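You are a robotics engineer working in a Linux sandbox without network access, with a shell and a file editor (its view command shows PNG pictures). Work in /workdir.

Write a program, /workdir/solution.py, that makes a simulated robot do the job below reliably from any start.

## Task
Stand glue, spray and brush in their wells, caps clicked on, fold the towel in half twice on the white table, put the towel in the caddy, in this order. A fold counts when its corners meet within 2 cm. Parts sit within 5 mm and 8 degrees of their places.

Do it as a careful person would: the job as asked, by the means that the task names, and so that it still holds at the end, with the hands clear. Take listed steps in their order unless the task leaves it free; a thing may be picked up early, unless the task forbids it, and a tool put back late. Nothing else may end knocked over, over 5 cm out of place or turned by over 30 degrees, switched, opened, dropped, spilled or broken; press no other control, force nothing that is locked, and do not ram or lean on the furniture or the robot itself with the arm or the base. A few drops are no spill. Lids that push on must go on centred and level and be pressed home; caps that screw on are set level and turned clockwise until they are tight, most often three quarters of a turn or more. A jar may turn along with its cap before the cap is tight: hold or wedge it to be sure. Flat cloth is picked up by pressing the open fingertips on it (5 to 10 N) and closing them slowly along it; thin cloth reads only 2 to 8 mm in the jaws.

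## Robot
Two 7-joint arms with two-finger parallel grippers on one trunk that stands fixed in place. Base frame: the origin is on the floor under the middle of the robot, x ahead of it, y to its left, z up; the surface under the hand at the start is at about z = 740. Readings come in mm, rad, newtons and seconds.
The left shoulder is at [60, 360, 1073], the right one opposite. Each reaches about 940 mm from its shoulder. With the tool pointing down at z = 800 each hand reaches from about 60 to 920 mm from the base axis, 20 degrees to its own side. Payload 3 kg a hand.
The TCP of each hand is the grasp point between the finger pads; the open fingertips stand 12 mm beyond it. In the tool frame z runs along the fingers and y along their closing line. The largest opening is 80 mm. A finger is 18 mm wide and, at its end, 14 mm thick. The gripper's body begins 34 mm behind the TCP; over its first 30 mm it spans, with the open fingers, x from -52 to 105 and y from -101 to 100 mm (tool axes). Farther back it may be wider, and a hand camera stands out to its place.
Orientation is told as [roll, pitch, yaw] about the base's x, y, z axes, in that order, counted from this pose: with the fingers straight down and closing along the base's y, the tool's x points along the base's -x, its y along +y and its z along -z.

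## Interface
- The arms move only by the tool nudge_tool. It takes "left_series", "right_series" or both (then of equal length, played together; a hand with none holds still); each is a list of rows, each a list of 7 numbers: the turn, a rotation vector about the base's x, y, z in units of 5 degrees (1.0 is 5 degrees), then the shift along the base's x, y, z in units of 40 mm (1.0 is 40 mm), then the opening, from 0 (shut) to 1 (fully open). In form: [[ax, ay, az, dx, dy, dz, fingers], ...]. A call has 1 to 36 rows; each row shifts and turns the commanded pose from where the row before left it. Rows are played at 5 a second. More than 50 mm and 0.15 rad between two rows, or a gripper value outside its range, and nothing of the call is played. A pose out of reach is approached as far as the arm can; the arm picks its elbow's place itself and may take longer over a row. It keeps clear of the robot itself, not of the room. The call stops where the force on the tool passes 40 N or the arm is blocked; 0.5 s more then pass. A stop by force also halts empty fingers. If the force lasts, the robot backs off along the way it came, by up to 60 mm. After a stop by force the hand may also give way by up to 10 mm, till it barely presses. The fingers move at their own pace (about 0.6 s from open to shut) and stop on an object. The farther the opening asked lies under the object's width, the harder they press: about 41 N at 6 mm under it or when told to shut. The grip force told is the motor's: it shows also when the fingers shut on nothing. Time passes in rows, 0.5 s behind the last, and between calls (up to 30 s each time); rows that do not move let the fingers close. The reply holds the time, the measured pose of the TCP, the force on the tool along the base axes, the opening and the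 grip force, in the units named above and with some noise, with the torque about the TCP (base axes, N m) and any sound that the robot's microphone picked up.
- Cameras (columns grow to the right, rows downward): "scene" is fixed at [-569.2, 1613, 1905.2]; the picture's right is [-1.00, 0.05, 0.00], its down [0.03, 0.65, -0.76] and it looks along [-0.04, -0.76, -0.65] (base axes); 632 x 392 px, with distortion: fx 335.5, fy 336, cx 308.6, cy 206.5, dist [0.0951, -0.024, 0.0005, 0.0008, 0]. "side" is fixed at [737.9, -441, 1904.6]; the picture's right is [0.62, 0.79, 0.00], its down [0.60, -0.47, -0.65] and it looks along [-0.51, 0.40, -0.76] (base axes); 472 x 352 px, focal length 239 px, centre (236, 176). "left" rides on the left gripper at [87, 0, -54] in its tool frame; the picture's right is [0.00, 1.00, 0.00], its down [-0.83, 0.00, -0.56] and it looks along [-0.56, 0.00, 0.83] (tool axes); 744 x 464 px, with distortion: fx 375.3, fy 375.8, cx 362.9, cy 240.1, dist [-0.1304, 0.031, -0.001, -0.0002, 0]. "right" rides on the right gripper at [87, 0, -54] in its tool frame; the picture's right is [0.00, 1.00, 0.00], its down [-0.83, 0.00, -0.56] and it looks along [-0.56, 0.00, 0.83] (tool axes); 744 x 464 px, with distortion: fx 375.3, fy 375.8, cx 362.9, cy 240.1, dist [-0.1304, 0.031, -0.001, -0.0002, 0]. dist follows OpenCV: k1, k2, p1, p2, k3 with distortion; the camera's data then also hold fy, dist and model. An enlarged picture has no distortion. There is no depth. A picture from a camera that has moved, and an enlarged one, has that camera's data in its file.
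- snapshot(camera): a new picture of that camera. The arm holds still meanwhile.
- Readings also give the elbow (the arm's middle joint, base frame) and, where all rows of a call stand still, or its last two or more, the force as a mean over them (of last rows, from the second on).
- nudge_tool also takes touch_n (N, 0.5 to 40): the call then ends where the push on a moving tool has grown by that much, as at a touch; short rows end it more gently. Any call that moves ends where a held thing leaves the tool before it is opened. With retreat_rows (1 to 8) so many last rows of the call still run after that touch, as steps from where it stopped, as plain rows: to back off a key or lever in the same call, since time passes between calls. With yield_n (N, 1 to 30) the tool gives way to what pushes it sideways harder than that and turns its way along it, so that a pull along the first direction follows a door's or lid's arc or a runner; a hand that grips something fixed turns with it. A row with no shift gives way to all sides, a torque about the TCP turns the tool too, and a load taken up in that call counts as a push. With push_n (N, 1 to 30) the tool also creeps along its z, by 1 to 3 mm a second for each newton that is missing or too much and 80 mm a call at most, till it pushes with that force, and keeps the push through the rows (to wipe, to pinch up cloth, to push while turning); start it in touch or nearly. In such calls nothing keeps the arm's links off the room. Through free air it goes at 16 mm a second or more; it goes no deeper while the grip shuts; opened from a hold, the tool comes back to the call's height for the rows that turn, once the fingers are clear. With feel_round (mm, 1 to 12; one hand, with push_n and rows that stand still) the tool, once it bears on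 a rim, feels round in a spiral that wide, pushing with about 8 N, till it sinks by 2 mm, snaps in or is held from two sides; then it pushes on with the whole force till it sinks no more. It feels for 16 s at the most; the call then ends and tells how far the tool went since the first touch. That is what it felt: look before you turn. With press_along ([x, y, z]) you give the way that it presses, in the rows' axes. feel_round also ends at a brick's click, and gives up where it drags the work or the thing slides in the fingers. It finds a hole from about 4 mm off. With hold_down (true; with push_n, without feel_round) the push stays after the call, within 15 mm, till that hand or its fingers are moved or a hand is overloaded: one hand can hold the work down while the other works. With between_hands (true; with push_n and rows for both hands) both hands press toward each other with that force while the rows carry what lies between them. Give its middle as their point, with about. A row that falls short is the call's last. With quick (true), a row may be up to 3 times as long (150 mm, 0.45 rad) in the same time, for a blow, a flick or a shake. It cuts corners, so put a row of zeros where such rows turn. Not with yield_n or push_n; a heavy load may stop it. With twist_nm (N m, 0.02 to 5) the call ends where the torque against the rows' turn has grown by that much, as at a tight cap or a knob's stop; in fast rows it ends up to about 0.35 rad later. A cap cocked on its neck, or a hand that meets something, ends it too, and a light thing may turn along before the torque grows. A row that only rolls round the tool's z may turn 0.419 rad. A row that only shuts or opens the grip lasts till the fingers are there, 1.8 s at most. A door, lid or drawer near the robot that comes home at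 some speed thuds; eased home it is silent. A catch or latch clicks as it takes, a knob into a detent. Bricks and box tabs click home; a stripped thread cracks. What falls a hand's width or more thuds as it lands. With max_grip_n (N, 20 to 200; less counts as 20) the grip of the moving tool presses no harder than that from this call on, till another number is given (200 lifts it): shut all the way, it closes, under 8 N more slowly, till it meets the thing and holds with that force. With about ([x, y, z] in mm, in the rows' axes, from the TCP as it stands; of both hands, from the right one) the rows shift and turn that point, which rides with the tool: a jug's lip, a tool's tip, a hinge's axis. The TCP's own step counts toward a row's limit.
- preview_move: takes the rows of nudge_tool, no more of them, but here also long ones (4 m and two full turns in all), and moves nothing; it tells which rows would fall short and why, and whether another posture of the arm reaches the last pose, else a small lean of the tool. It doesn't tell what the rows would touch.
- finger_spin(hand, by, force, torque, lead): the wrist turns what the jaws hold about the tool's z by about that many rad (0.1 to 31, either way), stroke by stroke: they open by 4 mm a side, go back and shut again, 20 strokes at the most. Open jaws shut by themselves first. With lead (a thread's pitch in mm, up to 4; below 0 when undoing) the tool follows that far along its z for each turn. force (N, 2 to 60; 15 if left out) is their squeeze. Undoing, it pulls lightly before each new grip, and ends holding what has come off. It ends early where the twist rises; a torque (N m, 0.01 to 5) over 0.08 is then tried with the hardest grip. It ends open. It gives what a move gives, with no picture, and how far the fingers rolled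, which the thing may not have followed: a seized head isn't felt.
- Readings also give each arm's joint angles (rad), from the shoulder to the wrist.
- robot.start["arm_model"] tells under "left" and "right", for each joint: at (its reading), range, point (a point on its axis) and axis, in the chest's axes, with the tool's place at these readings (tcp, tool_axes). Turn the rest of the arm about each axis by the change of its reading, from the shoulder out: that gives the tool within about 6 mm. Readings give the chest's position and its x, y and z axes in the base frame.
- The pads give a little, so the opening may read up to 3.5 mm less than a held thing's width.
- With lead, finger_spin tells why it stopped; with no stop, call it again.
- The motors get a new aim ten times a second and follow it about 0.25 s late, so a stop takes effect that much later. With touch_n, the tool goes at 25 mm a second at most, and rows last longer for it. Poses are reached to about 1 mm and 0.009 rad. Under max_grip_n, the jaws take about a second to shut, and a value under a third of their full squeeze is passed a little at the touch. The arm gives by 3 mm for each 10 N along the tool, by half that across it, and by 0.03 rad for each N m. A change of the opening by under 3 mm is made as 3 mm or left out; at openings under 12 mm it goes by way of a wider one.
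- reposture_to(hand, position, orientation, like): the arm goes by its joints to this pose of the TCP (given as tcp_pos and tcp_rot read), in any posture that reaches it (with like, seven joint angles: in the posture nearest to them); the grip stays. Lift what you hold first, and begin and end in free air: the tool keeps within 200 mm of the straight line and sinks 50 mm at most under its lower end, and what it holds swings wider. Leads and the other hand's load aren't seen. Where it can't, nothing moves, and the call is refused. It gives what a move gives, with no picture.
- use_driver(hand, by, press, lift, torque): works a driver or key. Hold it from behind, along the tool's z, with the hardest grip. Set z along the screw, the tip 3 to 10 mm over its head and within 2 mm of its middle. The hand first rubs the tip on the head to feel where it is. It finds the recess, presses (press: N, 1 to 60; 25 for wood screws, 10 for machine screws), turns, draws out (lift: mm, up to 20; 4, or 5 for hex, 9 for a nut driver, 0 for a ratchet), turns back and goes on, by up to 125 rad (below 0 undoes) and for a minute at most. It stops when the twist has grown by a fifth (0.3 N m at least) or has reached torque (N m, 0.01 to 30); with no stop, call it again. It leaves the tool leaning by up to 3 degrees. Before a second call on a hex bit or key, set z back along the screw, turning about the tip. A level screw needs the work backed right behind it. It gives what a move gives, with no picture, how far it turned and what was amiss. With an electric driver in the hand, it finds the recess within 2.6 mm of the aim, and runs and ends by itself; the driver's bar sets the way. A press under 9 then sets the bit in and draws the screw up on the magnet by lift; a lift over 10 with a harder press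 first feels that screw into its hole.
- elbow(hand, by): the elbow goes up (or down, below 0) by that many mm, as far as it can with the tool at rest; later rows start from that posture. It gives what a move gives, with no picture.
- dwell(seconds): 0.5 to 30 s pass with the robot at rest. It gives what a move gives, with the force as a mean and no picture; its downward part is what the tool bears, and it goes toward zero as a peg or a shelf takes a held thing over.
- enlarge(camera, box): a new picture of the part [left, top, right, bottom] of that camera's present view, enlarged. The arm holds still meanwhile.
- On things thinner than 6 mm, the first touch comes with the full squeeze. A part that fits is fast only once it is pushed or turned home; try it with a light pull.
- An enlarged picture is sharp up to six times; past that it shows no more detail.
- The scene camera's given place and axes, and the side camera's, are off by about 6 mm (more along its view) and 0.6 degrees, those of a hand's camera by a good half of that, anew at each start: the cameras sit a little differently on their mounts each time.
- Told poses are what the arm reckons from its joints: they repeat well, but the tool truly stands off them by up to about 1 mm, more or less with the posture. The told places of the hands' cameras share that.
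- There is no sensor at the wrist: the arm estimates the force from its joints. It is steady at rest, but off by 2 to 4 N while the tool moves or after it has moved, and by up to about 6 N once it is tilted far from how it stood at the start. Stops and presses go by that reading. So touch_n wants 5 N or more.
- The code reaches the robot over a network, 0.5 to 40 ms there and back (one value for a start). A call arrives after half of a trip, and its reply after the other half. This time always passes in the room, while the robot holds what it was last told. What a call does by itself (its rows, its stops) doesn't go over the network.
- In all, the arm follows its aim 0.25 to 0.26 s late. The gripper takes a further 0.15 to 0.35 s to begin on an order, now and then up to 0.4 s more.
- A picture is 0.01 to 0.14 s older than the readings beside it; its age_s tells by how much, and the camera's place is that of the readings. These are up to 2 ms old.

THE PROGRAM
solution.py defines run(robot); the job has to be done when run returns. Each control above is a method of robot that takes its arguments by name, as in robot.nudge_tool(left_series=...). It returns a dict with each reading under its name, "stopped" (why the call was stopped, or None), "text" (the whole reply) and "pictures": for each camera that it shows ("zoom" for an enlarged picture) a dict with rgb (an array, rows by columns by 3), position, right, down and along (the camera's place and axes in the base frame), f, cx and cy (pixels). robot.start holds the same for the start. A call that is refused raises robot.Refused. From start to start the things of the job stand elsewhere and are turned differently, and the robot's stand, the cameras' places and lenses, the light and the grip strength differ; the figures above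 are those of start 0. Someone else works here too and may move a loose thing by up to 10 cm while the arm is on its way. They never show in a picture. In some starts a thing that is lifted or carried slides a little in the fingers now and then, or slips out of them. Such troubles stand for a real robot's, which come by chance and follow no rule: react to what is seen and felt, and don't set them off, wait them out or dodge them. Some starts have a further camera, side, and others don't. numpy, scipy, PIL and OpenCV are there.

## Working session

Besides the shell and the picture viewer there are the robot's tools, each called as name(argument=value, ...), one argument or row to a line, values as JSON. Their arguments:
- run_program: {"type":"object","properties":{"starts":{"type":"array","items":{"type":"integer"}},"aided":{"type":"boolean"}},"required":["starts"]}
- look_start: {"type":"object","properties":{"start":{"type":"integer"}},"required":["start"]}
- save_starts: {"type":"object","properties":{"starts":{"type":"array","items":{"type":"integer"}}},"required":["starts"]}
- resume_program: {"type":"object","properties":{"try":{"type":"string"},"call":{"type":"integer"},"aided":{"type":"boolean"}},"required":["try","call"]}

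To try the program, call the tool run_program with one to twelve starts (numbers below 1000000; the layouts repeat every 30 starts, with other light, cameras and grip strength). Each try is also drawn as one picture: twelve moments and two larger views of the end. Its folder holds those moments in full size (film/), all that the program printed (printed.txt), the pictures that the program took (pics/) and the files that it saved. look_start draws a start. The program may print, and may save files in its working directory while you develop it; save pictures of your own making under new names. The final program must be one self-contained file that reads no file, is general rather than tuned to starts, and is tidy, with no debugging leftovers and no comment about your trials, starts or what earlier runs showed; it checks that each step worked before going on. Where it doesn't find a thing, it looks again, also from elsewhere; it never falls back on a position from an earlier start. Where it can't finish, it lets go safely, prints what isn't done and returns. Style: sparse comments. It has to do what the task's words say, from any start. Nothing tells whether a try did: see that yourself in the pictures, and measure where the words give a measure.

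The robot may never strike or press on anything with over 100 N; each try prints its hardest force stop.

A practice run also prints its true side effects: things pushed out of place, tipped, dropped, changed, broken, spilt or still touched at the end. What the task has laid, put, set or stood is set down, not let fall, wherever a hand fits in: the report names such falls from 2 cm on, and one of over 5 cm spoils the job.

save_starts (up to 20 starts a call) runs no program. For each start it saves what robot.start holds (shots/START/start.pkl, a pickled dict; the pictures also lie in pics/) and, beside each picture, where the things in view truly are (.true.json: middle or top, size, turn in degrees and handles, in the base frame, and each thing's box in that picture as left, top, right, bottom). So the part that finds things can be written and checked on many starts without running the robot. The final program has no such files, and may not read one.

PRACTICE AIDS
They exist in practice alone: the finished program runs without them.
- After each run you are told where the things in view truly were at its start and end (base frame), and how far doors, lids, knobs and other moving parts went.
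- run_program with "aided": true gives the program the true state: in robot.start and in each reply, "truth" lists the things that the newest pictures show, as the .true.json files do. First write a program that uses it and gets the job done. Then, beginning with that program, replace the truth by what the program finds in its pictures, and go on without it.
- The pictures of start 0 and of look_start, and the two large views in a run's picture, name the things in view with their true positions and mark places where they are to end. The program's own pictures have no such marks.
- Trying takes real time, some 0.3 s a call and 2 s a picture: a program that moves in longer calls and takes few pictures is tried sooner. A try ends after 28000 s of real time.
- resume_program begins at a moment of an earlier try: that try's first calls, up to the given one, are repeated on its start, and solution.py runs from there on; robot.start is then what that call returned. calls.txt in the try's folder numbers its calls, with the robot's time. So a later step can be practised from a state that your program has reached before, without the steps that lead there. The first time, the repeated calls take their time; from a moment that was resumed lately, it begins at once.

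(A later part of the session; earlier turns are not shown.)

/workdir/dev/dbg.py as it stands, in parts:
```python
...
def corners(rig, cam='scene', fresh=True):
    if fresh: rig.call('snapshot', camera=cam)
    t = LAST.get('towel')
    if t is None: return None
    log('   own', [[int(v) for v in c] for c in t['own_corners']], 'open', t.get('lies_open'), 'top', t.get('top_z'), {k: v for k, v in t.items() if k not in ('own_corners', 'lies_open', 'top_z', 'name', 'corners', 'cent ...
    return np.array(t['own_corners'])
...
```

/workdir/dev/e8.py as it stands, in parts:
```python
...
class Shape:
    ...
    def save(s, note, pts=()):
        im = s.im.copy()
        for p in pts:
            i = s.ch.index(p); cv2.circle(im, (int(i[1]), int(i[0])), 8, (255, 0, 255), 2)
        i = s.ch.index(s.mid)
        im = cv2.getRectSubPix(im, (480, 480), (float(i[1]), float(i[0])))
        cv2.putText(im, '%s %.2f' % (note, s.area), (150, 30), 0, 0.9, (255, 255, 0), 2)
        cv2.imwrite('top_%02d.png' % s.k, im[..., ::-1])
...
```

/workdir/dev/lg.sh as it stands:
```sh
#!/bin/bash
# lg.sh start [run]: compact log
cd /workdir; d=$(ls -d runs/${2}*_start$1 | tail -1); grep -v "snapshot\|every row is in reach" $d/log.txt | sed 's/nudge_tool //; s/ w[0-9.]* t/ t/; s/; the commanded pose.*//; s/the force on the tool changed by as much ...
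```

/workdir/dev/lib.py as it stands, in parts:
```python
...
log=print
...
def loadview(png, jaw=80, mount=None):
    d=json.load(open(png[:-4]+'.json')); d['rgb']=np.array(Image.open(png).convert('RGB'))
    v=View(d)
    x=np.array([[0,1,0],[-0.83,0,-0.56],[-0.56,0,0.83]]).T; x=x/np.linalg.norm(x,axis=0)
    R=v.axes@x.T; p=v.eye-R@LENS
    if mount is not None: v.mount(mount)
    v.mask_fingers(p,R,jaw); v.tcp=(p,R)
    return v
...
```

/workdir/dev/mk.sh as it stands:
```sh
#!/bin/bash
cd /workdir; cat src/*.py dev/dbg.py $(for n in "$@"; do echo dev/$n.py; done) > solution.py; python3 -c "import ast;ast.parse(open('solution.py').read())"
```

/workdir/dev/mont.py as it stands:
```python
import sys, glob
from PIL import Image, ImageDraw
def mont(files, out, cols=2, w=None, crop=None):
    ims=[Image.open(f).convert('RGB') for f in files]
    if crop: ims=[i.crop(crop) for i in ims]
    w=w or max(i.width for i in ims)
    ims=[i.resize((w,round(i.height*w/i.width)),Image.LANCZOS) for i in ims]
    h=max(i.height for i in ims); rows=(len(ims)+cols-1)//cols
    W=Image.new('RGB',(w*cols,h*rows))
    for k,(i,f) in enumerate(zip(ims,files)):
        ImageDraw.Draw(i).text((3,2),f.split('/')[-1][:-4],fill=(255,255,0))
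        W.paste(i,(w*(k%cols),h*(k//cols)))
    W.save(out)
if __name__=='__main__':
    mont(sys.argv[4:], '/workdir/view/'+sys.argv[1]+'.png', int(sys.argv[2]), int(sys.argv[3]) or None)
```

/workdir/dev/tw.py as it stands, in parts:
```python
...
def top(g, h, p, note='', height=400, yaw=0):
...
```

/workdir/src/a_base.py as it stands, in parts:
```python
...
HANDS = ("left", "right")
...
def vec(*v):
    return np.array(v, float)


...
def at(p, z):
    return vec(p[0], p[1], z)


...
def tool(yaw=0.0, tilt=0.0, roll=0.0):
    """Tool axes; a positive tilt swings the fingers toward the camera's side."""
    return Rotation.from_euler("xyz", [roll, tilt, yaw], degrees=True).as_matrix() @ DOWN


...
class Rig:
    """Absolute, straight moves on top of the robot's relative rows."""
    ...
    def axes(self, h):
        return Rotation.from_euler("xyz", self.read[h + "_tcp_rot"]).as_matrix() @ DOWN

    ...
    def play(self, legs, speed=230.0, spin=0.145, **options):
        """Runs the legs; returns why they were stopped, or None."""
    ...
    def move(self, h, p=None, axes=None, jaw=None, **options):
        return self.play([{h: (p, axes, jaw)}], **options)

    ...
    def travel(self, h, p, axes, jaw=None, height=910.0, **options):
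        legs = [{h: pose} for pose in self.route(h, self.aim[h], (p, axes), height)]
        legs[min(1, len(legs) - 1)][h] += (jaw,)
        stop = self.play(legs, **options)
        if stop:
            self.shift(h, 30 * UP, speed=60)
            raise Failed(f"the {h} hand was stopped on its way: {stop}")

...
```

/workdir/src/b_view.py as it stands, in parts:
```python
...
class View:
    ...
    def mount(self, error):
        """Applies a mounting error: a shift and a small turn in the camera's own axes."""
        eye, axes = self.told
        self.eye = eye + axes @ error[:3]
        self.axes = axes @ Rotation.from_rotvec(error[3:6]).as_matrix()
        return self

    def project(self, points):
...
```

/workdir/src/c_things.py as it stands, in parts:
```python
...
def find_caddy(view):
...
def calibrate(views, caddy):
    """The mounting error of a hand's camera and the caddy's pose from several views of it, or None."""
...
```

View /workdir/view/a.png

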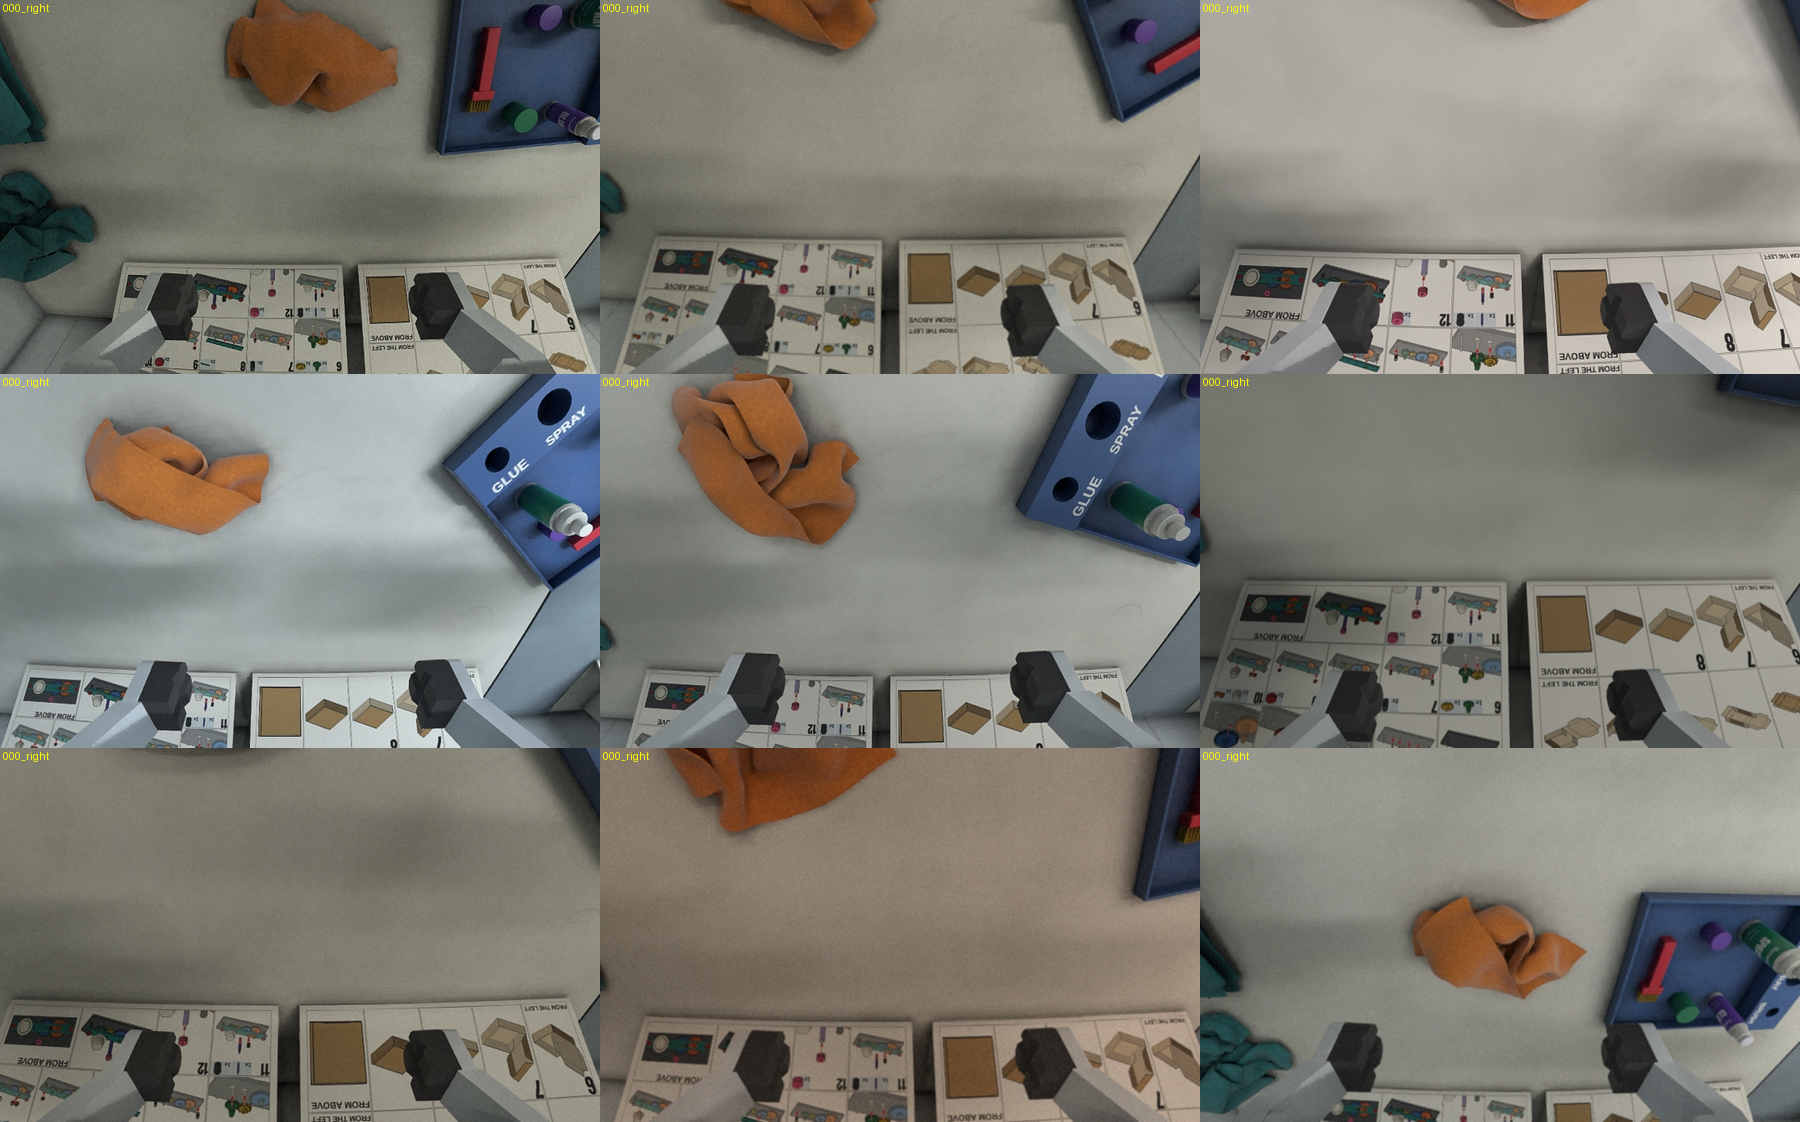

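```bash
cd /workdir; python3 dev/mont.py a 3 500 $(for s in 0 1 2 5 9 15; do ls runs/011_start$s/pics/*right.png | head -2 | tail -1; done)
```

```text
(no output)
```

View /workdir/view/a.png

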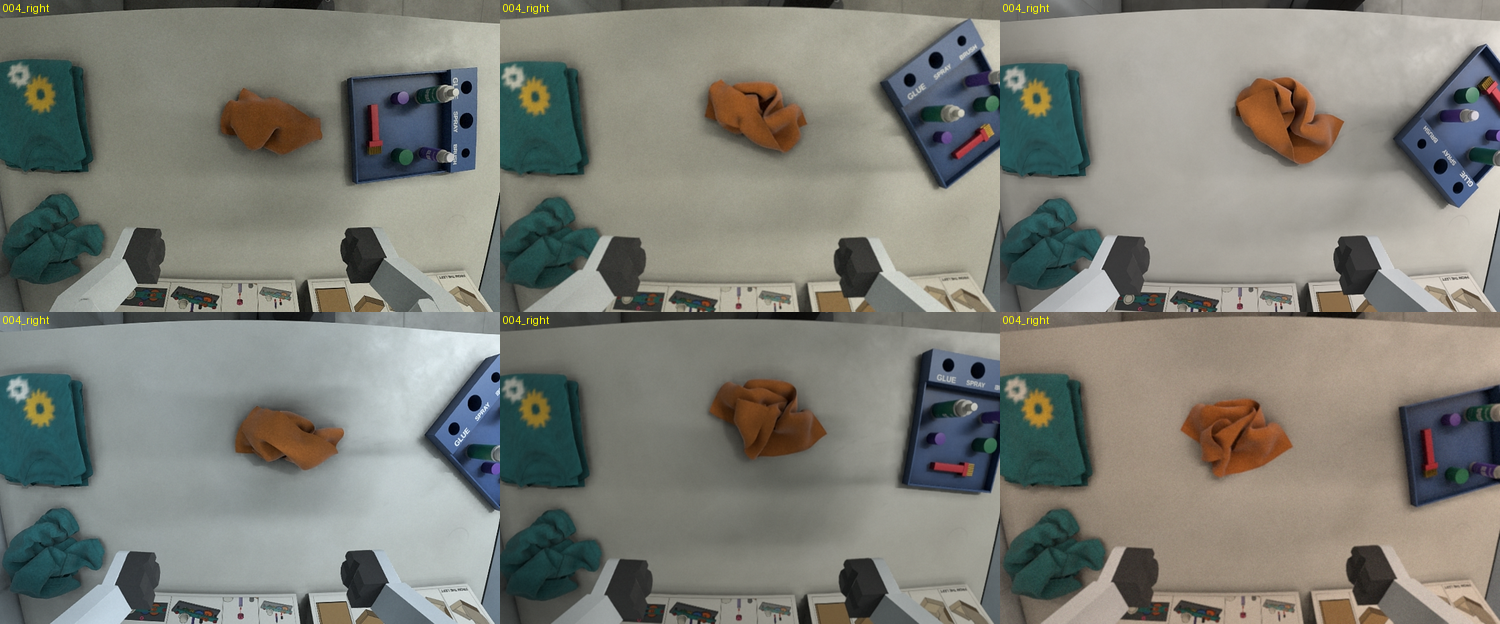

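```bash
cd /workdir; cat > dev/e21.py <<'E'
def run(robot):
    g = Rig(robot); h = 'right'
    g.travel('left', vec(450, 300, 950), tool(-90))
    c = corners(g, 'right'); m = c.mean(0)
    for e, y0, y1, sp in ((m + (0, -40, 0), 0, 0, 60), (m + (0, -40, 0), -20, 70, 60), (m + (-60, 0, 0), 70, 70, 60), (m, 70, -20, 120)):
        m = c.mean(0)
        g.travel(h, at(m, 790), tool(y0), 80, height=800)
        g.play([{h: (at(m, 762),)}, {h: (at(m, 751.5),), 'speed': 30}])
        g.play([{h: (at(e, 751.5), tool(y1))}], speed=sp, spin=0.08 * sp / 60)
        g.move(h, at(e, 800), speed=60)
        c = top(g, 'right', e, 'slid', 450, 0)
E
dev/mk.sh tw e21
```

```text
(no output)
```

resume_program(
  try="020_start0",
  call=63,
  aided=true,
)

```text
start 0: the program crashed; ended at 152 s after 23 calls; force stops 0; side effects: bed towel is still touched; picture: runs/029_start0/film.png
truly, at the start (base frame, mm): glue stick middle [535.0, 191.0, 786.0], turned 7.0 degrees; bed spray middle [413.0, 177.0, 792.0], turned 7.0 degrees; nozzle brush middle [487.0, 67.0, 752.0], turned 97.0 degrees; glue cap middle [421.0, 117.0, 757.0], turned 7.0 degrees; spray cap middle [542.0, 132.0, 760.0], turned 7.0 degrees; towel middle [480.0, -156.0, 765.0], its own corners [[434.0, -187.0, 760.0], [498.0, -250.0, 758.0], [407.0, -207.0, 741.0], [508.0, -67.0, 741.0]], 18% lying open; white table top [646.0, -183.0, 740.0], turned -90.0 degrees; caddy top [480.0, 129.0, 744.0], turned 7.0 degrees; caddy middle [476.0, 159.0, 756.0], turned 7.0 degrees; box leaflet middle [935.0, 157.0, 873.0], turned -90.0 degrees; fan carrier middle [636.0, 639.0, 764.0], turned 0.0 degrees
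truly, at the end (base frame, mm): glue stick middle [535.0, 191.0, 786.0], turned 7.0 degrees; bed spray middle [413.0, 177.0, 792.0], turned 7.0 degrees; nozzle brush middle [487.0, 67.0, 752.0], turned 97.0 degrees; glue cap middle [421.0, 117.0, 757.0], turned 7.0 degrees; spray cap middle [542.0, 132.0, 760.0], turned 7.0 degrees; towel middle [470.0, -221.0, 743.0], its own corners [[570.0, -416.0, 741.0], [649.0, -117.0, 741.0], [349.0, -49.0, 741.0], [288.0, -270.0, 741.0]], 87% lying open; white table top [646.0, -183.0, 740.0], turned -90.0 degrees; caddy top [480.0, 129.0, 744.0], turned 7.0 degrees; caddy middle [476.0, 159.0, 756.0], turned 7.0 degrees; folded teal t-shirt middle [469.0, -637.0, 750.0], turned -91.0 degrees; fan carrier middle [636.0, 639.0, 764.0], turned 0.0 degrees; folded teal t-shirt middle [461.0, -641.0, 771.0], turned -89.0 degrees
Traceback (most recent call last):
  File "solution.py", line 1110, in run
    g.play([{h: (at(e, 751.5), tool(y1))}], speed=sp, spin=0.08 * sp / 60)
    ~~~~~~^^^^^^^^^^^^^^^^^^^^^^^^^^^^^^^^^^^^^^^^^^^^^^^^^^^^^^^^^^^^^^^^
  File "solution.py", line 170, in play
    reply = self.call("nudge_tool", **{h + "_series": r for h, r in part.items()}, **options)
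  File "solution.py", line 1030, in _dbg_call
    L = _call(self, name, **args)
  File "solution.py", line 137, in call
    reply = getattr(self.robot, name)(**args)
Refused: row 1 steps farther than a row can; nothing moved
```

```bash
cd /workdir; python3 dev/mont.py a 3 450 runs/029_start0/top_*.png; dev/lg.sh 0 029 | grep -v own | cut -c1-170
```

```text
#1 t116.2 | L [450.1, 299.5, 949.7] r[0, 0, -90] F[0.8, -2.2, -0.7] w18.2 g0
#3 t118.6 | R [514.8, -205.4, 790.2] r[0, 0, 0] F[1.7, -0.4, 1.4] w80.1 g0
#4 t119.8 | R [514.3, -204.3, 752.7] r[0, 0, 0] F[1.9, 0.6, 1.8] w80.1 g0
#5 t121.1 | R [514.1, -244.8, 752.8] r[0, 0, 0] F[2.2, 3.3, 4.6] w80.1 g0
#6 t122.6 | R [514.0, -245.0, 801.0] r[0, 0, 0] F[2.5, 0.0, -0.2] w80.1 g0
#7 t124.8 | R [570.1, -245.4, 1104.6] r[0, 25, 0] F[2.2, 0.8, 1.5] w80.1 g0
#9 t127.1 | R [514.5, -242.5, 790.2] r[0, 0, -20] F[1.5, 0.1, 1.7] w80.1 g0
#10 t128.2 | R [515.0, -242.2, 752.6] r[0, 0, -20] F[0.2, -0.3, 3.5] w80.1 g0
#11 t132.8 | R [515.6, -244.6, 752.9] r[0, 0, 70] F[1.0, 2.3, 2.2] w80.1 g0
#12 t134.3 | R [514.8, -244.1, 800.2] r[0, 0, 70] F[1.0, 1.0, -0.8] w80.1 g0
#13 t137.4 | R [570.6, -244.5, 1104.6] r[0, 25, 0] F[1.7, 1.0, 1.2] w80.1 g0
#15 t140.3 | R [506.8, -230.3, 790.2] r[0, 1, 70] F[1.1, 0.1, 1.5] w80.1 g0
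#16 t141.5 | R [506.6, -230.1, 753.0] r[0, 1, 70] F[0.4, 0.8, 4.6] w80.1 g0
#17 t143.0 | R [455.2, -204.2, 753.3] r[0, 1, 70] F[1.7, 0.4, 3.5] w80.1 g0
#18 t144.6 | R [455.1, -203.9, 800.9] r[0, 1, 70] F[1.0, 0.7, -1.0] w80.1 g0
#19 t147.5 | R [510.4, -204.8, 1104.4] r[0, 25, 0] F[3.5, -0.5, -0.9] w80.1 g0
#21 t150.4 | R [465.1, -211.3, 790.5] r[0, 0, 70] F[0.6, -0.5, -0.2] w80.1 g0
#22 t151.6 | R [465.4, -211.1, 753.2] r[0, 0, 70] F[2.3, 3.1, 6.2] w80.1 g0
```

View /workdir/view/a.png

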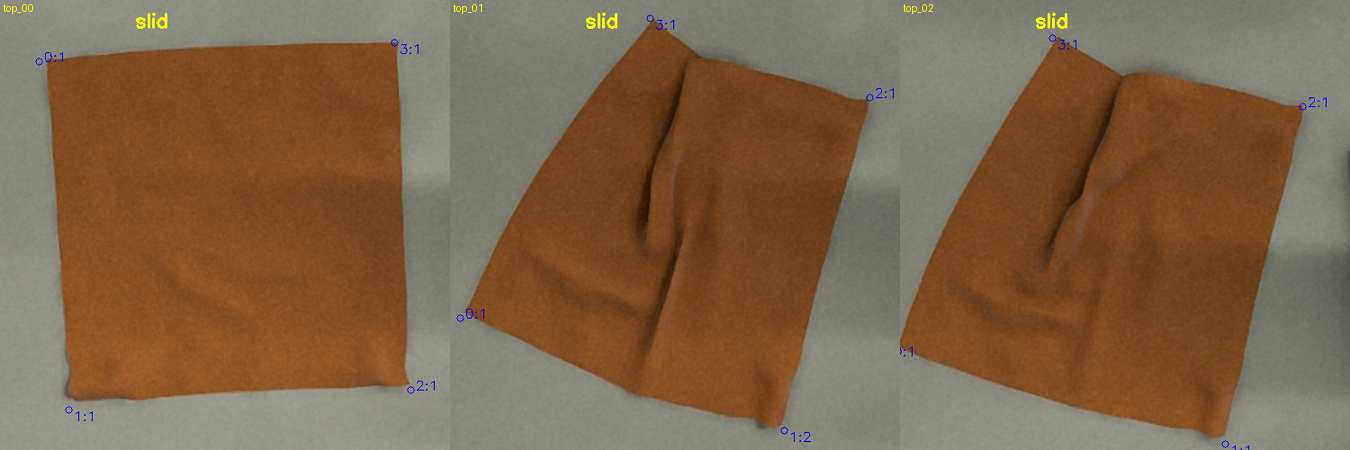

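```bash
cd /workdir; cat > /tmp/f.py <<'E'
exec(open('/workdir/dev/lib.py').read())
out=[]
for s in (2,9):
    f=sorted(glob.glob(f'runs/011_start{s}/pics/*right.png'))[1]
    v=loadview(f); p,R=v.tcp; k=5
    im=cv2.resize(v.rgb,None,fx=k,fy=k,interpolation=cv2.INTER_CUBIC)
    for sg in (-1,1):
        for x in (-9,9):
            for y in (40,54):
                for z in (12,-6):
                    q=v.project(p+R@vec(x,sg*y,z)); cv2.circle(im,(int((q[0]+.5)*k),int((q[1]+.5)*k)),3,(255,0,0) if z>0 else (0,255,0),-1)
    out.append(np.hstack([im[320*k:440*k,130*k:270*k],im[320*k:440*k,470*k:610*k]]))
Image.fromarray(np.vstack(out)).save('view/a.png')
E
python3 /tmp/f.py
```

```text
(no output)
```

View /workdir/view/a.png

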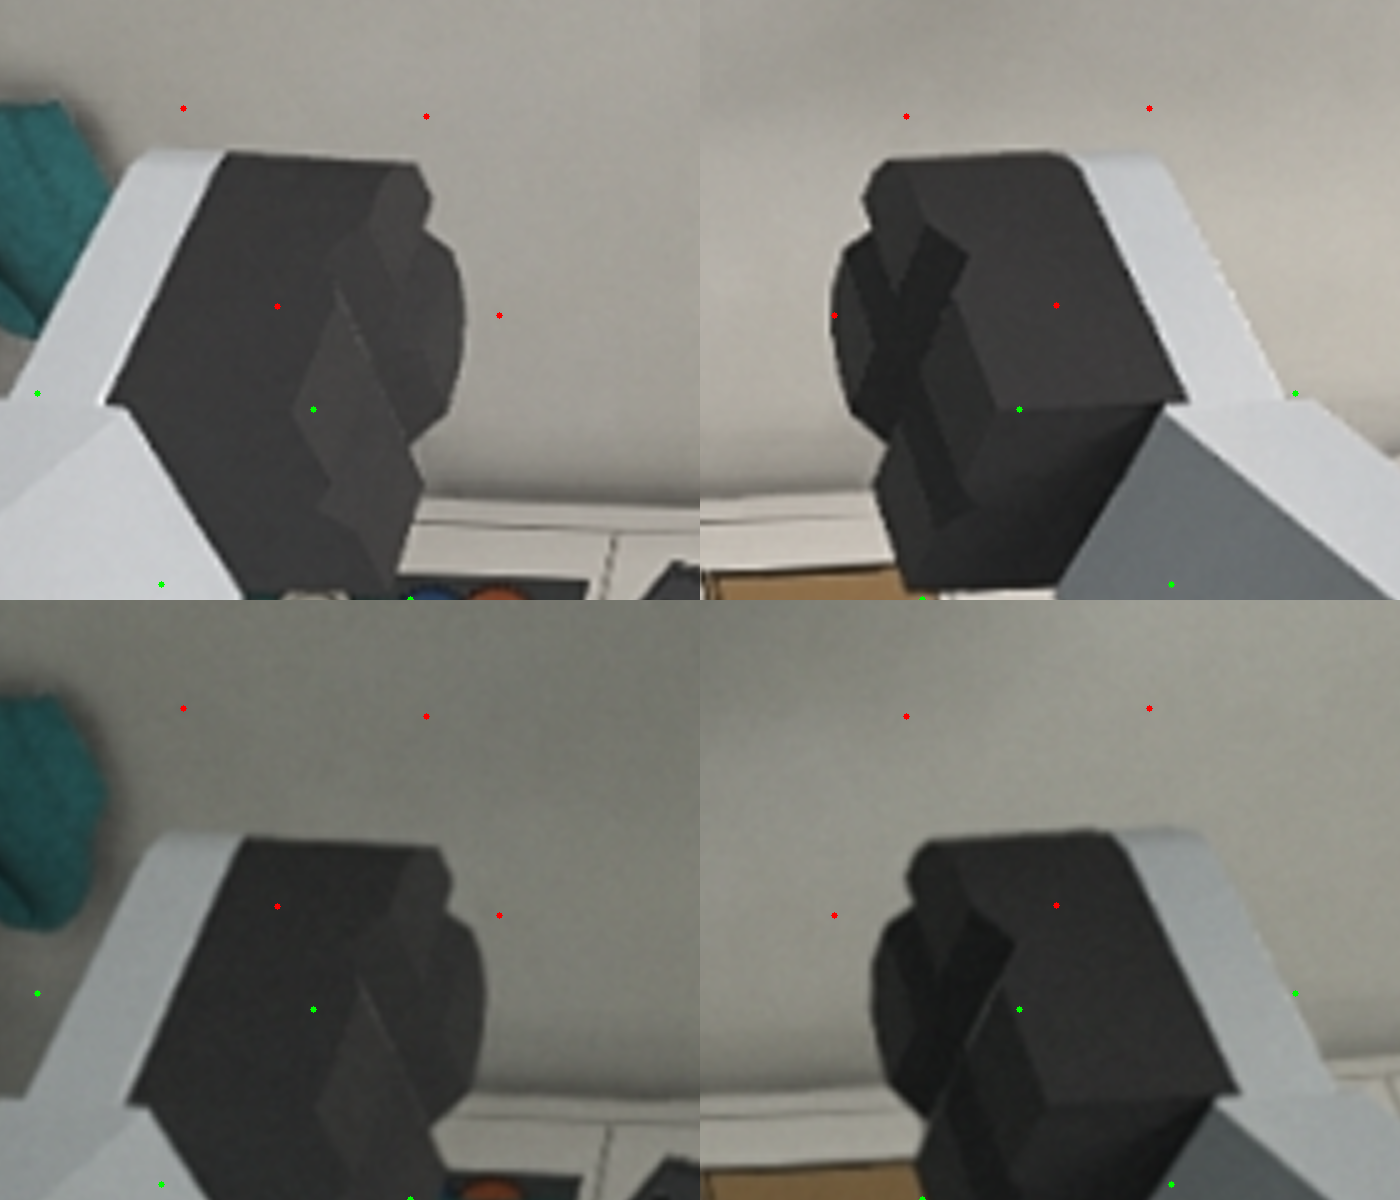

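```bash
cd /workdir; cat > /tmp/f.py <<'E'
exec(open('/workdir/dev/lib.py').read())
def pad_error(view, p, axes, opening, top=(5.0,10.5), inner=(-5,10.5), gap=0):
    half = opening / 2
    own = [((top[0], s * (half + d), top[1]), (0, -1)) for s in (-1, 1) for d in (2, 3.5, 5, 6.5, 8)]
    own += [((inner[0] + d, s * (half+gap), inner[1] + 0.67 * d), (-s, 0)) for s in (-1, 1) for d in (-1, -0.5, 0, 0.5, 1)]
    points, normals = p + np.array([o[0] for o in own]) @ axes.T, np.array([o[1] for o in own], float)
    error = np.zeros(6); view.open[:]=True
    for reach in (26, 10, 4):
        edges, found, _ = view.edges(view.mount(error).project(points), normals, reach, rising=True)
        def misfit(z): return np.sum((view.mount(z * spread).project(points) - edges) * normals, 1)[found]
        error = spread * least_squares(lambda z: np.r_[np.arcsinh(misfit(z)), 0.5*z], error / spread).x
    return error, np.sum(abs(misfit(error/spread))<1)
spread=vec(2.2, 2.2, 3.5, 0.0035, 0.0035, 0.0035)
E=[]
for s in range(30):
    for h in HANDS:
        v=loadview(f'shots/{s}/pics/000_{h}.png'); e,n=pad_error(v,*v.tcp,80.1)
        if n>=18: E.append(e)
E=np.array(E); print(len(E),E.mean(0)/[1,1,1,.001,.001,.001],E.std(0)/[1,1,1,.001,.001,.001])
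for s in (1,2,3,5,6,7,8,10,11,12,13,14):
    fs=sorted(glob.glob(f'runs/018_start{s}/pics/*left.png'))
    vs=[loadview(f) for f in fs[1:5]]
    c=find_caddy(vs[0]); r=calibrate(vs[1:],c) if c else None
    out=[pad_error(v,*v.tcp,80.1) for v in [loadview(f) for f in fs[1:5]]]
    good=[e for e,n in out if n>=18]
    if r is None or not good: print(s,r,[n for e,n in out]); continue
    v=loadview(fs[1]); p,R=v.tcp; pts=p+np.array([[5,-45,10],[5,45,10]])@R.T
    a=v.mount(r[0]).project(pts); b=v.mount(np.mean(good,0)).project(pts)
    print(s,[int(n) for e,n in out],r[0][:3],np.mean(good,0)[:3],np.std(good,0)[:3],(a-b).ravel())
E
python3 /tmp/f.py
```

```text
20 [-0.07  2.37 -2.45 -0.92 -0.04 -0.04] [2.43 1.41 3.46 0.37 0.98 3.31]
1 [17, 18, 16, 18] [-1.19 -1.87  0.78] [-1.47  0.43  0.96] [0.01 0.01 0.02] [-0.46  8.58 -1.65  7.12]
2 [18, 17, 12, 17] [-2.32  3.76  5.27] [0.65 1.82 6.81] [0. 0. 0.] [ 9.92 -5.91  5.52 -6.81]
3 [19, 18, 19, 19] [ -4.14   0.09 -13.49] [-4.12  2.22 -8.91] [0.27 0.22 0.86] [ 5.29  2.32 -6.81  2.41]
5 (array([-2.05, -2.54, 12.98, -0.  , -0.  ,  0.  ]), <__main__.Caddy object at 0x7f92b47f3700>) [np.int64(8), np.int64(8), np.int64(9), np.int64(7)]
6 (array([ 3.49, -1.3 ,  1.94,  0.  , -0.  , -0.  ]), <__main__.Caddy object at 0x7f92b47f3a80>) [np.int64(17), np.int64(17), np.int64(17), np.int64(17)]
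7 (array([-1.72,  3.67,  1.06,  0.  ,  0.  ,  0.  ]), <__main__.Caddy object at 0x7f92b47f35b0>) [np.int64(16), np.int64(17), np.int64(17), np.int64(17)]
8 [15, 18, 19, 19] [ 3.03 -0.15 -4.63] [ 3.31  2.5  -5.03] [0.   0.01 0.03] [0.73 9.18 1.2  8.56]
10 [17, 17, 14, 18] [-0.32  1.32  1.49] [-0.75  3.15  1.  ] [0. 0. 0.] [-2.11  7.62 -1.03  6.36]
11 (array([ 4.42, -0.54,  3.68, -0.  , -0.  ,  0.  ]), <__main__.Caddy object at 0x7f92b47f3b60>) [np.int64(17), np.int64(17), np.int64(17), np.int64(17)]
12 [18, 12, 17, 17] [-2.97 -0.52  6.3 ] [-3.44  1.16  5.99] [0. 0. 0.] [-3.15  7.7  -2.58  5.97]
13 [17, 17, 18, 18] [ 2.59 -4.02 -2.45] [ 2.67 -2.58 -2.46] [0.01 0.1  0.12] [0.43 5.57 0.26 6.29]
14 [17, 17, 18, 17] [ 2.91 -3.66 -0.12] [ 2.72 -1.84  0.06] [0. 0. 0.] [-0.1   8.27 -0.82  7.24]
```

```bash
cd /workdir; cat > /tmp/f.py <<'E'
exec(open('/workdir/dev/lib.py').read())
def mounting(view, p, axes):
    """The camera's mounting error from the outline of the fully open pads, or None if that isn't clear."""
    own = [(3.3, s * (40 + d), 9.0 + 0.09 * d, 0, -1) for s in (-1, 1) for d in (2, 3.5, 5, 6.5, 8)]
    own += [(-5 + d, s * 40, 10.5 + 0.67 * d, -s, 0) for s in (-1, 1) for d in (-1.6, -0.8, 0, 0.8, 1.6)]
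    points, normals = p + np.array(own)[:, :3] @ axes.T, np.array(own)[:, 3:]
    spread = vec(2.2, 2.2, 3.5, 0.0035, 0.0035, 0.0035)
    light = np.log(view.image.max(2) + 0.05)

    def contrast(shift):
        pixels = view.mount(np.r_[shift, 0, 0, 0]).project(points)
        inner, outer = (ndimage.map_coordinates(light, (pixels + d * normals).T[::-1], order=1) for d in (-5, 5))
        return np.minimum(outer - inner, 0.5).sum()

    error = np.r_[max(itertools.product(range(-10, 11, 2), range(-10, 11, 2), range(-16, 17, 4)), key=contrast), 0, 0, 0]
    for reach in (8, 4):
        edges, found, _ = view.edges(view.mount(error).project(points), normals, reach, rising=True)

        def misfit(z):
            return np.sum((view.mount(z * spread).project(points) - edges) * normals, 1)

        error = spread * least_squares(lambda z: np.r_[2 * np.arcsinh(misfit(z)[found]), z], error / spread).x
    RES.append(misfit(error / spread))
    return error if np.sum(found & (abs(misfit(error / spread)) < 0.8)) >= 18 else None
RES=[];E=[];GR=[]
def lv(f):
    v=loadview(f); v.open[:]=True; return v
t=time.time()
for s in range(30):
    for h in HANDS:
        v=lv(f'shots/{s}/pics/000_{h}.png'); e=mounting(v,*v.tcp)
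        if e is not None: E.append(e); GR.append(RES[-1])
print(time.time()-t)
E=np.array(E); print(len(E),E.mean(0)/[1,1,1,.001,.001,.001],E.std(0)/[1,1,1,.001,.001,.001]); print(np.median(RES,0))
for s in (1,2,3,5,6,7,8,10,11,12,13,14):
    fs=sorted(glob.glob(f'runs/018_start{s}/pics/*left.png'))
    vs=[loadview(f) for f in fs[1:5]]
    c=find_caddy(vs[0]); r=calibrate(vs[1:],c) if c else None
    out=[mounting(v,*v.tcp) for v in [lv(f) for f in fs[0:7]]]
    good=[e for e in out if e is not None]
    if r is None or not good: print(s,r,out); continue
    v=loadview(fs[1]); p,R=v.tcp; pts=p+np.array([[5,-45,10],[5,45,10]])@R.T
    a=v.mount(r[0]).project(pts); b=v.mount(np.mean(good,0)).project(pts)
    print(s,[int(e is not None) for e in out],r[0][:3],np.mean(good,0)[:3],np.std(good,0)[:3],(a-b).ravel())
E
python3 /tmp/f.py
```

```text
9.966387271881104
0 [nan nan nan nan nan nan] [nan nan nan nan nan nan]
[-0.57 -0.28  0.02  0.27  0.62 -0.55 -0.32 -0.02  0.26  0.57 -3.48 -2.9  -0.05  1.57  0.6  -1.66 -2.47  0.02  1.89  0.88]
1 (array([-1.19, -1.87,  0.78, -0.  , -0.  , -0.  ]), <__main__.Caddy object at 0x7fc4d15f8de0>) [None, None, None, None, None, None, None]
2 (array([-2.32,  3.76,  5.27,  0.01,  0.01,  0.  ]), <__main__.Caddy object at 0x7fc4d15f89f0>) [None, None, None, None, None, None, None]
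3 (array([ -4.14,   0.09, -13.49,  -0.  ,  -0.  ,   0.  ]), <__main__.Caddy object at 0x7fc4d15f8c20>) [None, None, None, None, None, None, None]
5 (array([-2.05, -2.54, 12.98, -0.  , -0.  ,  0.  ]), <__main__.Caddy object at 0x7fc4d15f8d00>) [None, None, None, None, None, None, None]
6 (array([ 3.49, -1.3 ,  1.94,  0.  , -0.  , -0.  ]), <__main__.Caddy object at 0x7fc4d15f9080>) [None, None, None, None, None, None, None]
7 (array([-1.72,  3.67,  1.06,  0.  ,  0.  ,  0.  ]), <__main__.Caddy object at 0x7fc4d15f8f30>) [None, None, None, None, None, None, None]
8 (array([ 3.03, -0.15, -4.63, -0.  ,  0.  , -0.  ]), <__main__.Caddy object at 0x7fc4d15f8b40>) [None, None, None, None, None, None, None]
10 (array([-0.32,  1.32,  1.49, -0.  ,  0.  ,  0.  ]), <__main__.Caddy object at 0x7fc4d15f8ad0>) [None, None, None, None, None, None, None]
11 (array([ 4.42, -0.54,  3.68, -0.  , -0.  ,  0.  ]), <__main__.Caddy object at 0x7fc4d15f8e50>) [None, None, None, None, None, None, None]
12 (array([-2.97, -0.52,  6.3 ,  0.  ,  0.  ,  0.  ]), <__main__.Caddy object at 0x7fc4d15f89f0>) [None, None, None, None, None, None, None]
13 (array([ 2.59, -4.02, -2.45,  0.  ,  0.  ,  0.  ]), <__main__.Caddy object at 0x7fc4d15f8a60>) [None, None, None, None, None, None, None]
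14 (array([ 2.91, -3.66, -0.12,  0.  ,  0.  , -0.  ]), <__main__.Caddy object at 0x7fc4d15f8d00>) [None, None, None, None, None, None, None]/tmp/f.py:34: RuntimeWarning: Mean of empty slice.
  E=np.array(E); print(len(E),E.mean(0)/[1,1,1,.001,.001,.001],E.std(0)/[1,1,1,.001,.001,.001]); print(np.median(RES,0))
numpy/_core/_methods.py:144: RuntimeWarning: invalid value encountered in scalar divide
  ret = ret.dtype.type(ret / rcount)
numpy/_core/_methods.py:222: RuntimeWarning: Degrees of freedom <= 0 for slice
  ret = _var(a, axis=axis, dtype=dtype, out=out, ddof=ddof,
numpy/_core/_methods.py:180: RuntimeWarning: invalid value encountered in divide
  arrmean = um.true_divide(arrmean, div, out=arrmean,
numpy/_core/_methods.py:214: RuntimeWarning: invalid value encountered in scalar divide
  ret = ret.dtype.type(ret / rcount)
```

```bash
cd /workdir; cat > /tmp/g.py <<'E'
exec(open('/workdir/dev/lib.py').read())
for s in (13,14,1,8):
    fs=sorted(glob.glob(f'runs/018_start{s}/pics/*left.png'))
    vs=[loadview(f) for f in fs[1:5]]
    c=find_caddy(vs[0]); r=calibrate(vs[1:],c)
    v=vs[0].mount(r[0]); p,R=v.tcp; v.open[:]=True
    for sg in (-1,1):
        q=v.project(p+R@vec(-5,sg*40,10.5))
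        pix=np.array([q+(0,d) for d in range(-12,21,4)]); e,f,_=v.edges(pix,np.tile([-sg,0.],(len(pix),1)),10,rising=True)
        rays=v.rays(e)@R; eye=(v.eye-p)@R; P=eye+rays*((sg*40-eye[1])/rays[:,1:2])
        print(s,sg,P[:,[0,2]].round(1).tolist())
E
python3 /tmp/g.py
```

```text
13 -1 [[1.3, 10.2], [-2.3, 11.4], [-4.1, 11.3], [-5.3, 10.7], [-6.4, 10.1], [-7.0, 9.1], [-7.6, 8.1], [-7.9, 6.9], [-7.9, 5.6]]
13 1 [[0.2, 11.0], [-2.8, 11.7], [-4.7, 11.7], [-5.8, 11.0], [-6.7, 10.3], [-7.2, 9.2], [-8.0, 8.3], [-8.1, 7.1], [-8.2, 5.8]]
14 -1 [[-1.0, 11.8], [-3.0, 11.9], [-4.8, 11.7], [-5.8, 11.1], [-6.7, 10.3], [-7.3, 9.3], [-7.5, 8.1], [-7.7, 6.9], [-7.8, 5.7]]
14 1 [[-0.2, 11.2], [-2.5, 11.5], [-4.1, 11.3], [-5.4, 10.8], [-6.3, 10.0], [-6.8, 9.0], [-7.3, 8.0], [-7.4, 6.8], [-7.5, 5.5]]
1 -1 [[-1.8, 12.3], [-3.4, 12.1], [-5.0, 11.9], [-6.1, 11.2], [-7.2, 10.6], [-7.5, 9.5], [-7.8, 8.4], [-8.0, 7.2], [-8.0, 5.8]]
1 1 [[-5.9, 15.3], [-7.0, 14.7], [-8.1, 14.1], [-9.2, 13.4], [-10.5, 12.9], [-11.6, 12.2], [-12.9, 11.7], [-14.2, 11.1], [-15.2, 10.3]]
8 -1 [[-6.3, 16.1], [-9.2, 16.7], [-5.4, 12.3], [-2.8, 8.9], [-1.7, 6.6], [-2.1, 5.5], [-7.0, 7.6], [-6.7, 6.0], [-6.1, 4.2]]
8 1 [[-2.0, 12.7], [-4.1, 12.8], [-5.3, 12.2], [-6.6, 11.7], [-7.3, 10.7], [-7.9, 9.7], [-8.4, 8.6], [-8.3, 7.1], [-7.6, 5.2]]
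```

```bash
cd /workdir; python3 - <<'E'
s=open('/tmp/f.py').read()
s=s.replace("(3.3, s * (40 + d), 9.0 + 0.09 * d, 0, -1)","(3.3, s * (40 + d), 9.4, 0, -1)")
s=s.replace("own += [(-5 + d, s * 40, 10.5 + 0.67 * d, -s, 0) for s in (-1, 1) for d in (-1.6, -0.8, 0, 0.8, 1.6)]","own += [(x, s * 40, z, -s, 0) for s in (-1, 1) for x, z in ((-4.4, 11.4), (-5.6, 10.9), (-6.5, 10.2), (-7.1, 9.2), (-7.6, 8.1))]")
open('/tmp/f.py','w').write(s)
E
python3 /tmp/f.py
```

```text
10.065422773361206
0 [nan nan nan nan nan nan] [nan nan nan nan nan nan]
[ 0.18  0.13  0.01 -0.12 -0.2   0.18  0.1  -0.02 -0.13 -0.23  4.22  4.27  1.73  0.01 -1.21  4.21  4.42  1.72 -0.06 -1.26]
1 (array([-1.19, -1.87,  0.78, -0.  , -0.  , -0.  ]), <__main__.Caddy object at 0x7fcb8b3b4de0>) [None, None, None, None, None, None, None]
2 (array([-2.32,  3.76,  5.27,  0.01,  0.01,  0.  ]), <__main__.Caddy object at 0x7fcb8b3b49f0>) [None, None, None, None, None, None, None]
3 (array([ -4.14,   0.09, -13.49,  -0.  ,  -0.  ,   0.  ]), <__main__.Caddy object at 0x7fcb8b3b4c20>) [None, None, None, None, None, None, None]
5 (array([-2.05, -2.54, 12.98, -0.  , -0.  ,  0.  ]), <__main__.Caddy object at 0x7fcb8b3b4d00>) [None, None, None, None, None, None, None]
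6 (array([ 3.49, -1.3 ,  1.94,  0.  , -0.  , -0.  ]), <__main__.Caddy object at 0x7fcb8b3b5080>) [None, None, None, None, None, None, None]
7 (array([-1.72,  3.67,  1.06,  0.  ,  0.  ,  0.  ]), <__main__.Caddy object at 0x7fcb8b3b4f30>) [None, None, None, None, None, None, None]
8 (array([ 3.03, -0.15, -4.63, -0.  ,  0.  , -0.  ]), <__main__.Caddy object at 0x7fcb8b3b4b40>) [None, None, None, None, None, None, None]
10 (array([-0.32,  1.32,  1.49, -0.  ,  0.  ,  0.  ]), <__main__.Caddy object at 0x7fcb8b3b4ad0>) [None, None, None, None, None, None, None]
11 (array([ 4.42, -0.54,  3.68, -0.  , -0.  ,  0.  ]), <__main__.Caddy object at 0x7fcb8b3b5010>) [None, None, None, None, None, None, None]
12 (array([-2.97, -0.52,  6.3 ,  0.  ,  0.  ,  0.  ]), <__main__.Caddy object at 0x7fcb8b3b4de0>) [None, None, None, None, None, None, None]
13 (array([ 2.59, -4.02, -2.45,  0.  ,  0.  ,  0.  ]), <__main__.Caddy object at 0x7fcb8b3b4a60>) [None, None, None, None, None, None, None]
14 (array([ 2.91, -3.66, -0.12,  0.  ,  0.  , -0.  ]), <__main__.Caddy object at 0x7fcb8b3b4980>) [None, None, None, None, None, None, None]/tmp/f.py:34: RuntimeWarning: Mean of empty slice.
  E=np.array(E); print(len(E),E.mean(0)/[1,1,1,.001,.001,.001],E.std(0)/[1,1,1,.001,.001,.001]); print(np.median(RES,0))
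numpy/_core/_methods.py:144: RuntimeWarning: invalid value encountered in scalar divide
  ret = ret.dtype.type(ret / rcount)
numpy/_core/_methods.py:222: RuntimeWarning: Degrees of freedom <= 0 for slice
  ret = _var(a, axis=axis, dtype=dtype, out=out, ddof=ddof,
numpy/_core/_methods.py:180: RuntimeWarning: invalid value encountered in divide
  arrmean = um.true_divide(arrmean, div, out=arrmean,
numpy/_core/_methods.py:214: RuntimeWarning: invalid value encountered in scalar divide
  ret = ret.dtype.type(ret / rcount)
```

```bash
cd /workdir; sed -i 's/(3.3, s \* (40 + d), 9.4, 0, -1)/(6.7, s * (40 + d), 11.4, 0, -1)/' /tmp/f.py; python3 /tmp/f.py 2>&1 | cut -c1-200
```

```text
10.39034104347229
46 [ 0.28 -0.07 -0.35 -0.03  0.1   0.03] [2.37 1.88 4.19 0.53 1.26 3.52]
[ 0.18  0.1  -0.02 -0.05 -0.18  0.23  0.09  0.   -0.09 -0.19  0.02  0.06  0.05  0.01 -0.09 -0.    0.09  0.08 -0.06 -0.06]
1 [1, 1, 1, 1, 1, 1, 1] [-1.19 -1.87  0.78] [-1.35 -1.52  0.44] [0.33 0.32 0.97] [-1.    1.99 -0.13  0.44]
2 [1, 1, 1, 1, 1, 1, 1] [-2.32  3.76  5.27] [0.64 0.06 6.82] [0.01 0.02 0.04] [  9.67 -12.85   5.69 -13.83]
3 [1, 1, 1, 1, 1, 1, 1] [ -4.14   0.09 -13.49] [-4.23  0.47 -8.73] [0.21 0.19 0.7 ] [ 5.02 -3.85 -7.24 -3.69]
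5 [1, 1, 1, 1, 1, 1, 1] [-2.05 -2.54 12.98] [-2.4  -2.12 12.34] [0.33 0.29 0.76] [-1.67  0.98  0.24  0.74]
6 [1, 1, 1, 1, 1, 1, 1] [ 3.49 -1.3   1.94] [ 3.14 -1.16  1.77] [0.01 0.01 0.03] [0.15 1.97 0.88 2.43]
7 [1, 1, 1, 0, 1, 1, 1] [-1.72  3.67  1.06] [-1.04  3.74  1.23] [0.01 0.01 0.02] [ 0.71  1.16  0.19 -0.16]
8 [1, 0, 1, 1, 1, 1, 1] [ 3.03 -0.15 -4.63] [ 3.27  0.73 -5.02] [0.01 0.01 0.04] [0.45 2.9  1.22 2.24]
10 [1, 1, 1, 1, 1, 1, 1] [-0.32  1.32  1.49] [-0.79  1.38  0.99] [0.02 0.01 0.01] [-2.42  0.98 -0.93 -0.24]
11 [1, 1, 1, 1, 1, 1, 1] [ 4.42 -0.54  3.68] [ 3.54 -0.32  5.6 ] [0.02 0.02 0.06] [ 1.36 -1.36 -5.35 -2.73]
12 [1, 1, 1, 1, 1, 1, 1] [-2.97 -0.52  6.3 ] [-3.45 -0.6   5.97] [0.01 0.08 0.02] [-3.44  1.01 -2.32 -1.  ]
13 [1, 1, 1, 1, 0, 1, 1] [ 2.59 -4.02 -2.45] [ 2.67 -4.27 -2.42] [0.01 0.01 0.02] [ 0.26 -0.35  0.36 -0.02]
14 [1, 1, 1, 1, 1, 1, 1] [ 2.91 -3.66 -0.12] [ 2.71 -3.65 -0.1 ] [0.07 0.06 0.17] [-0.61  1.81 -0.39  0.75]
```

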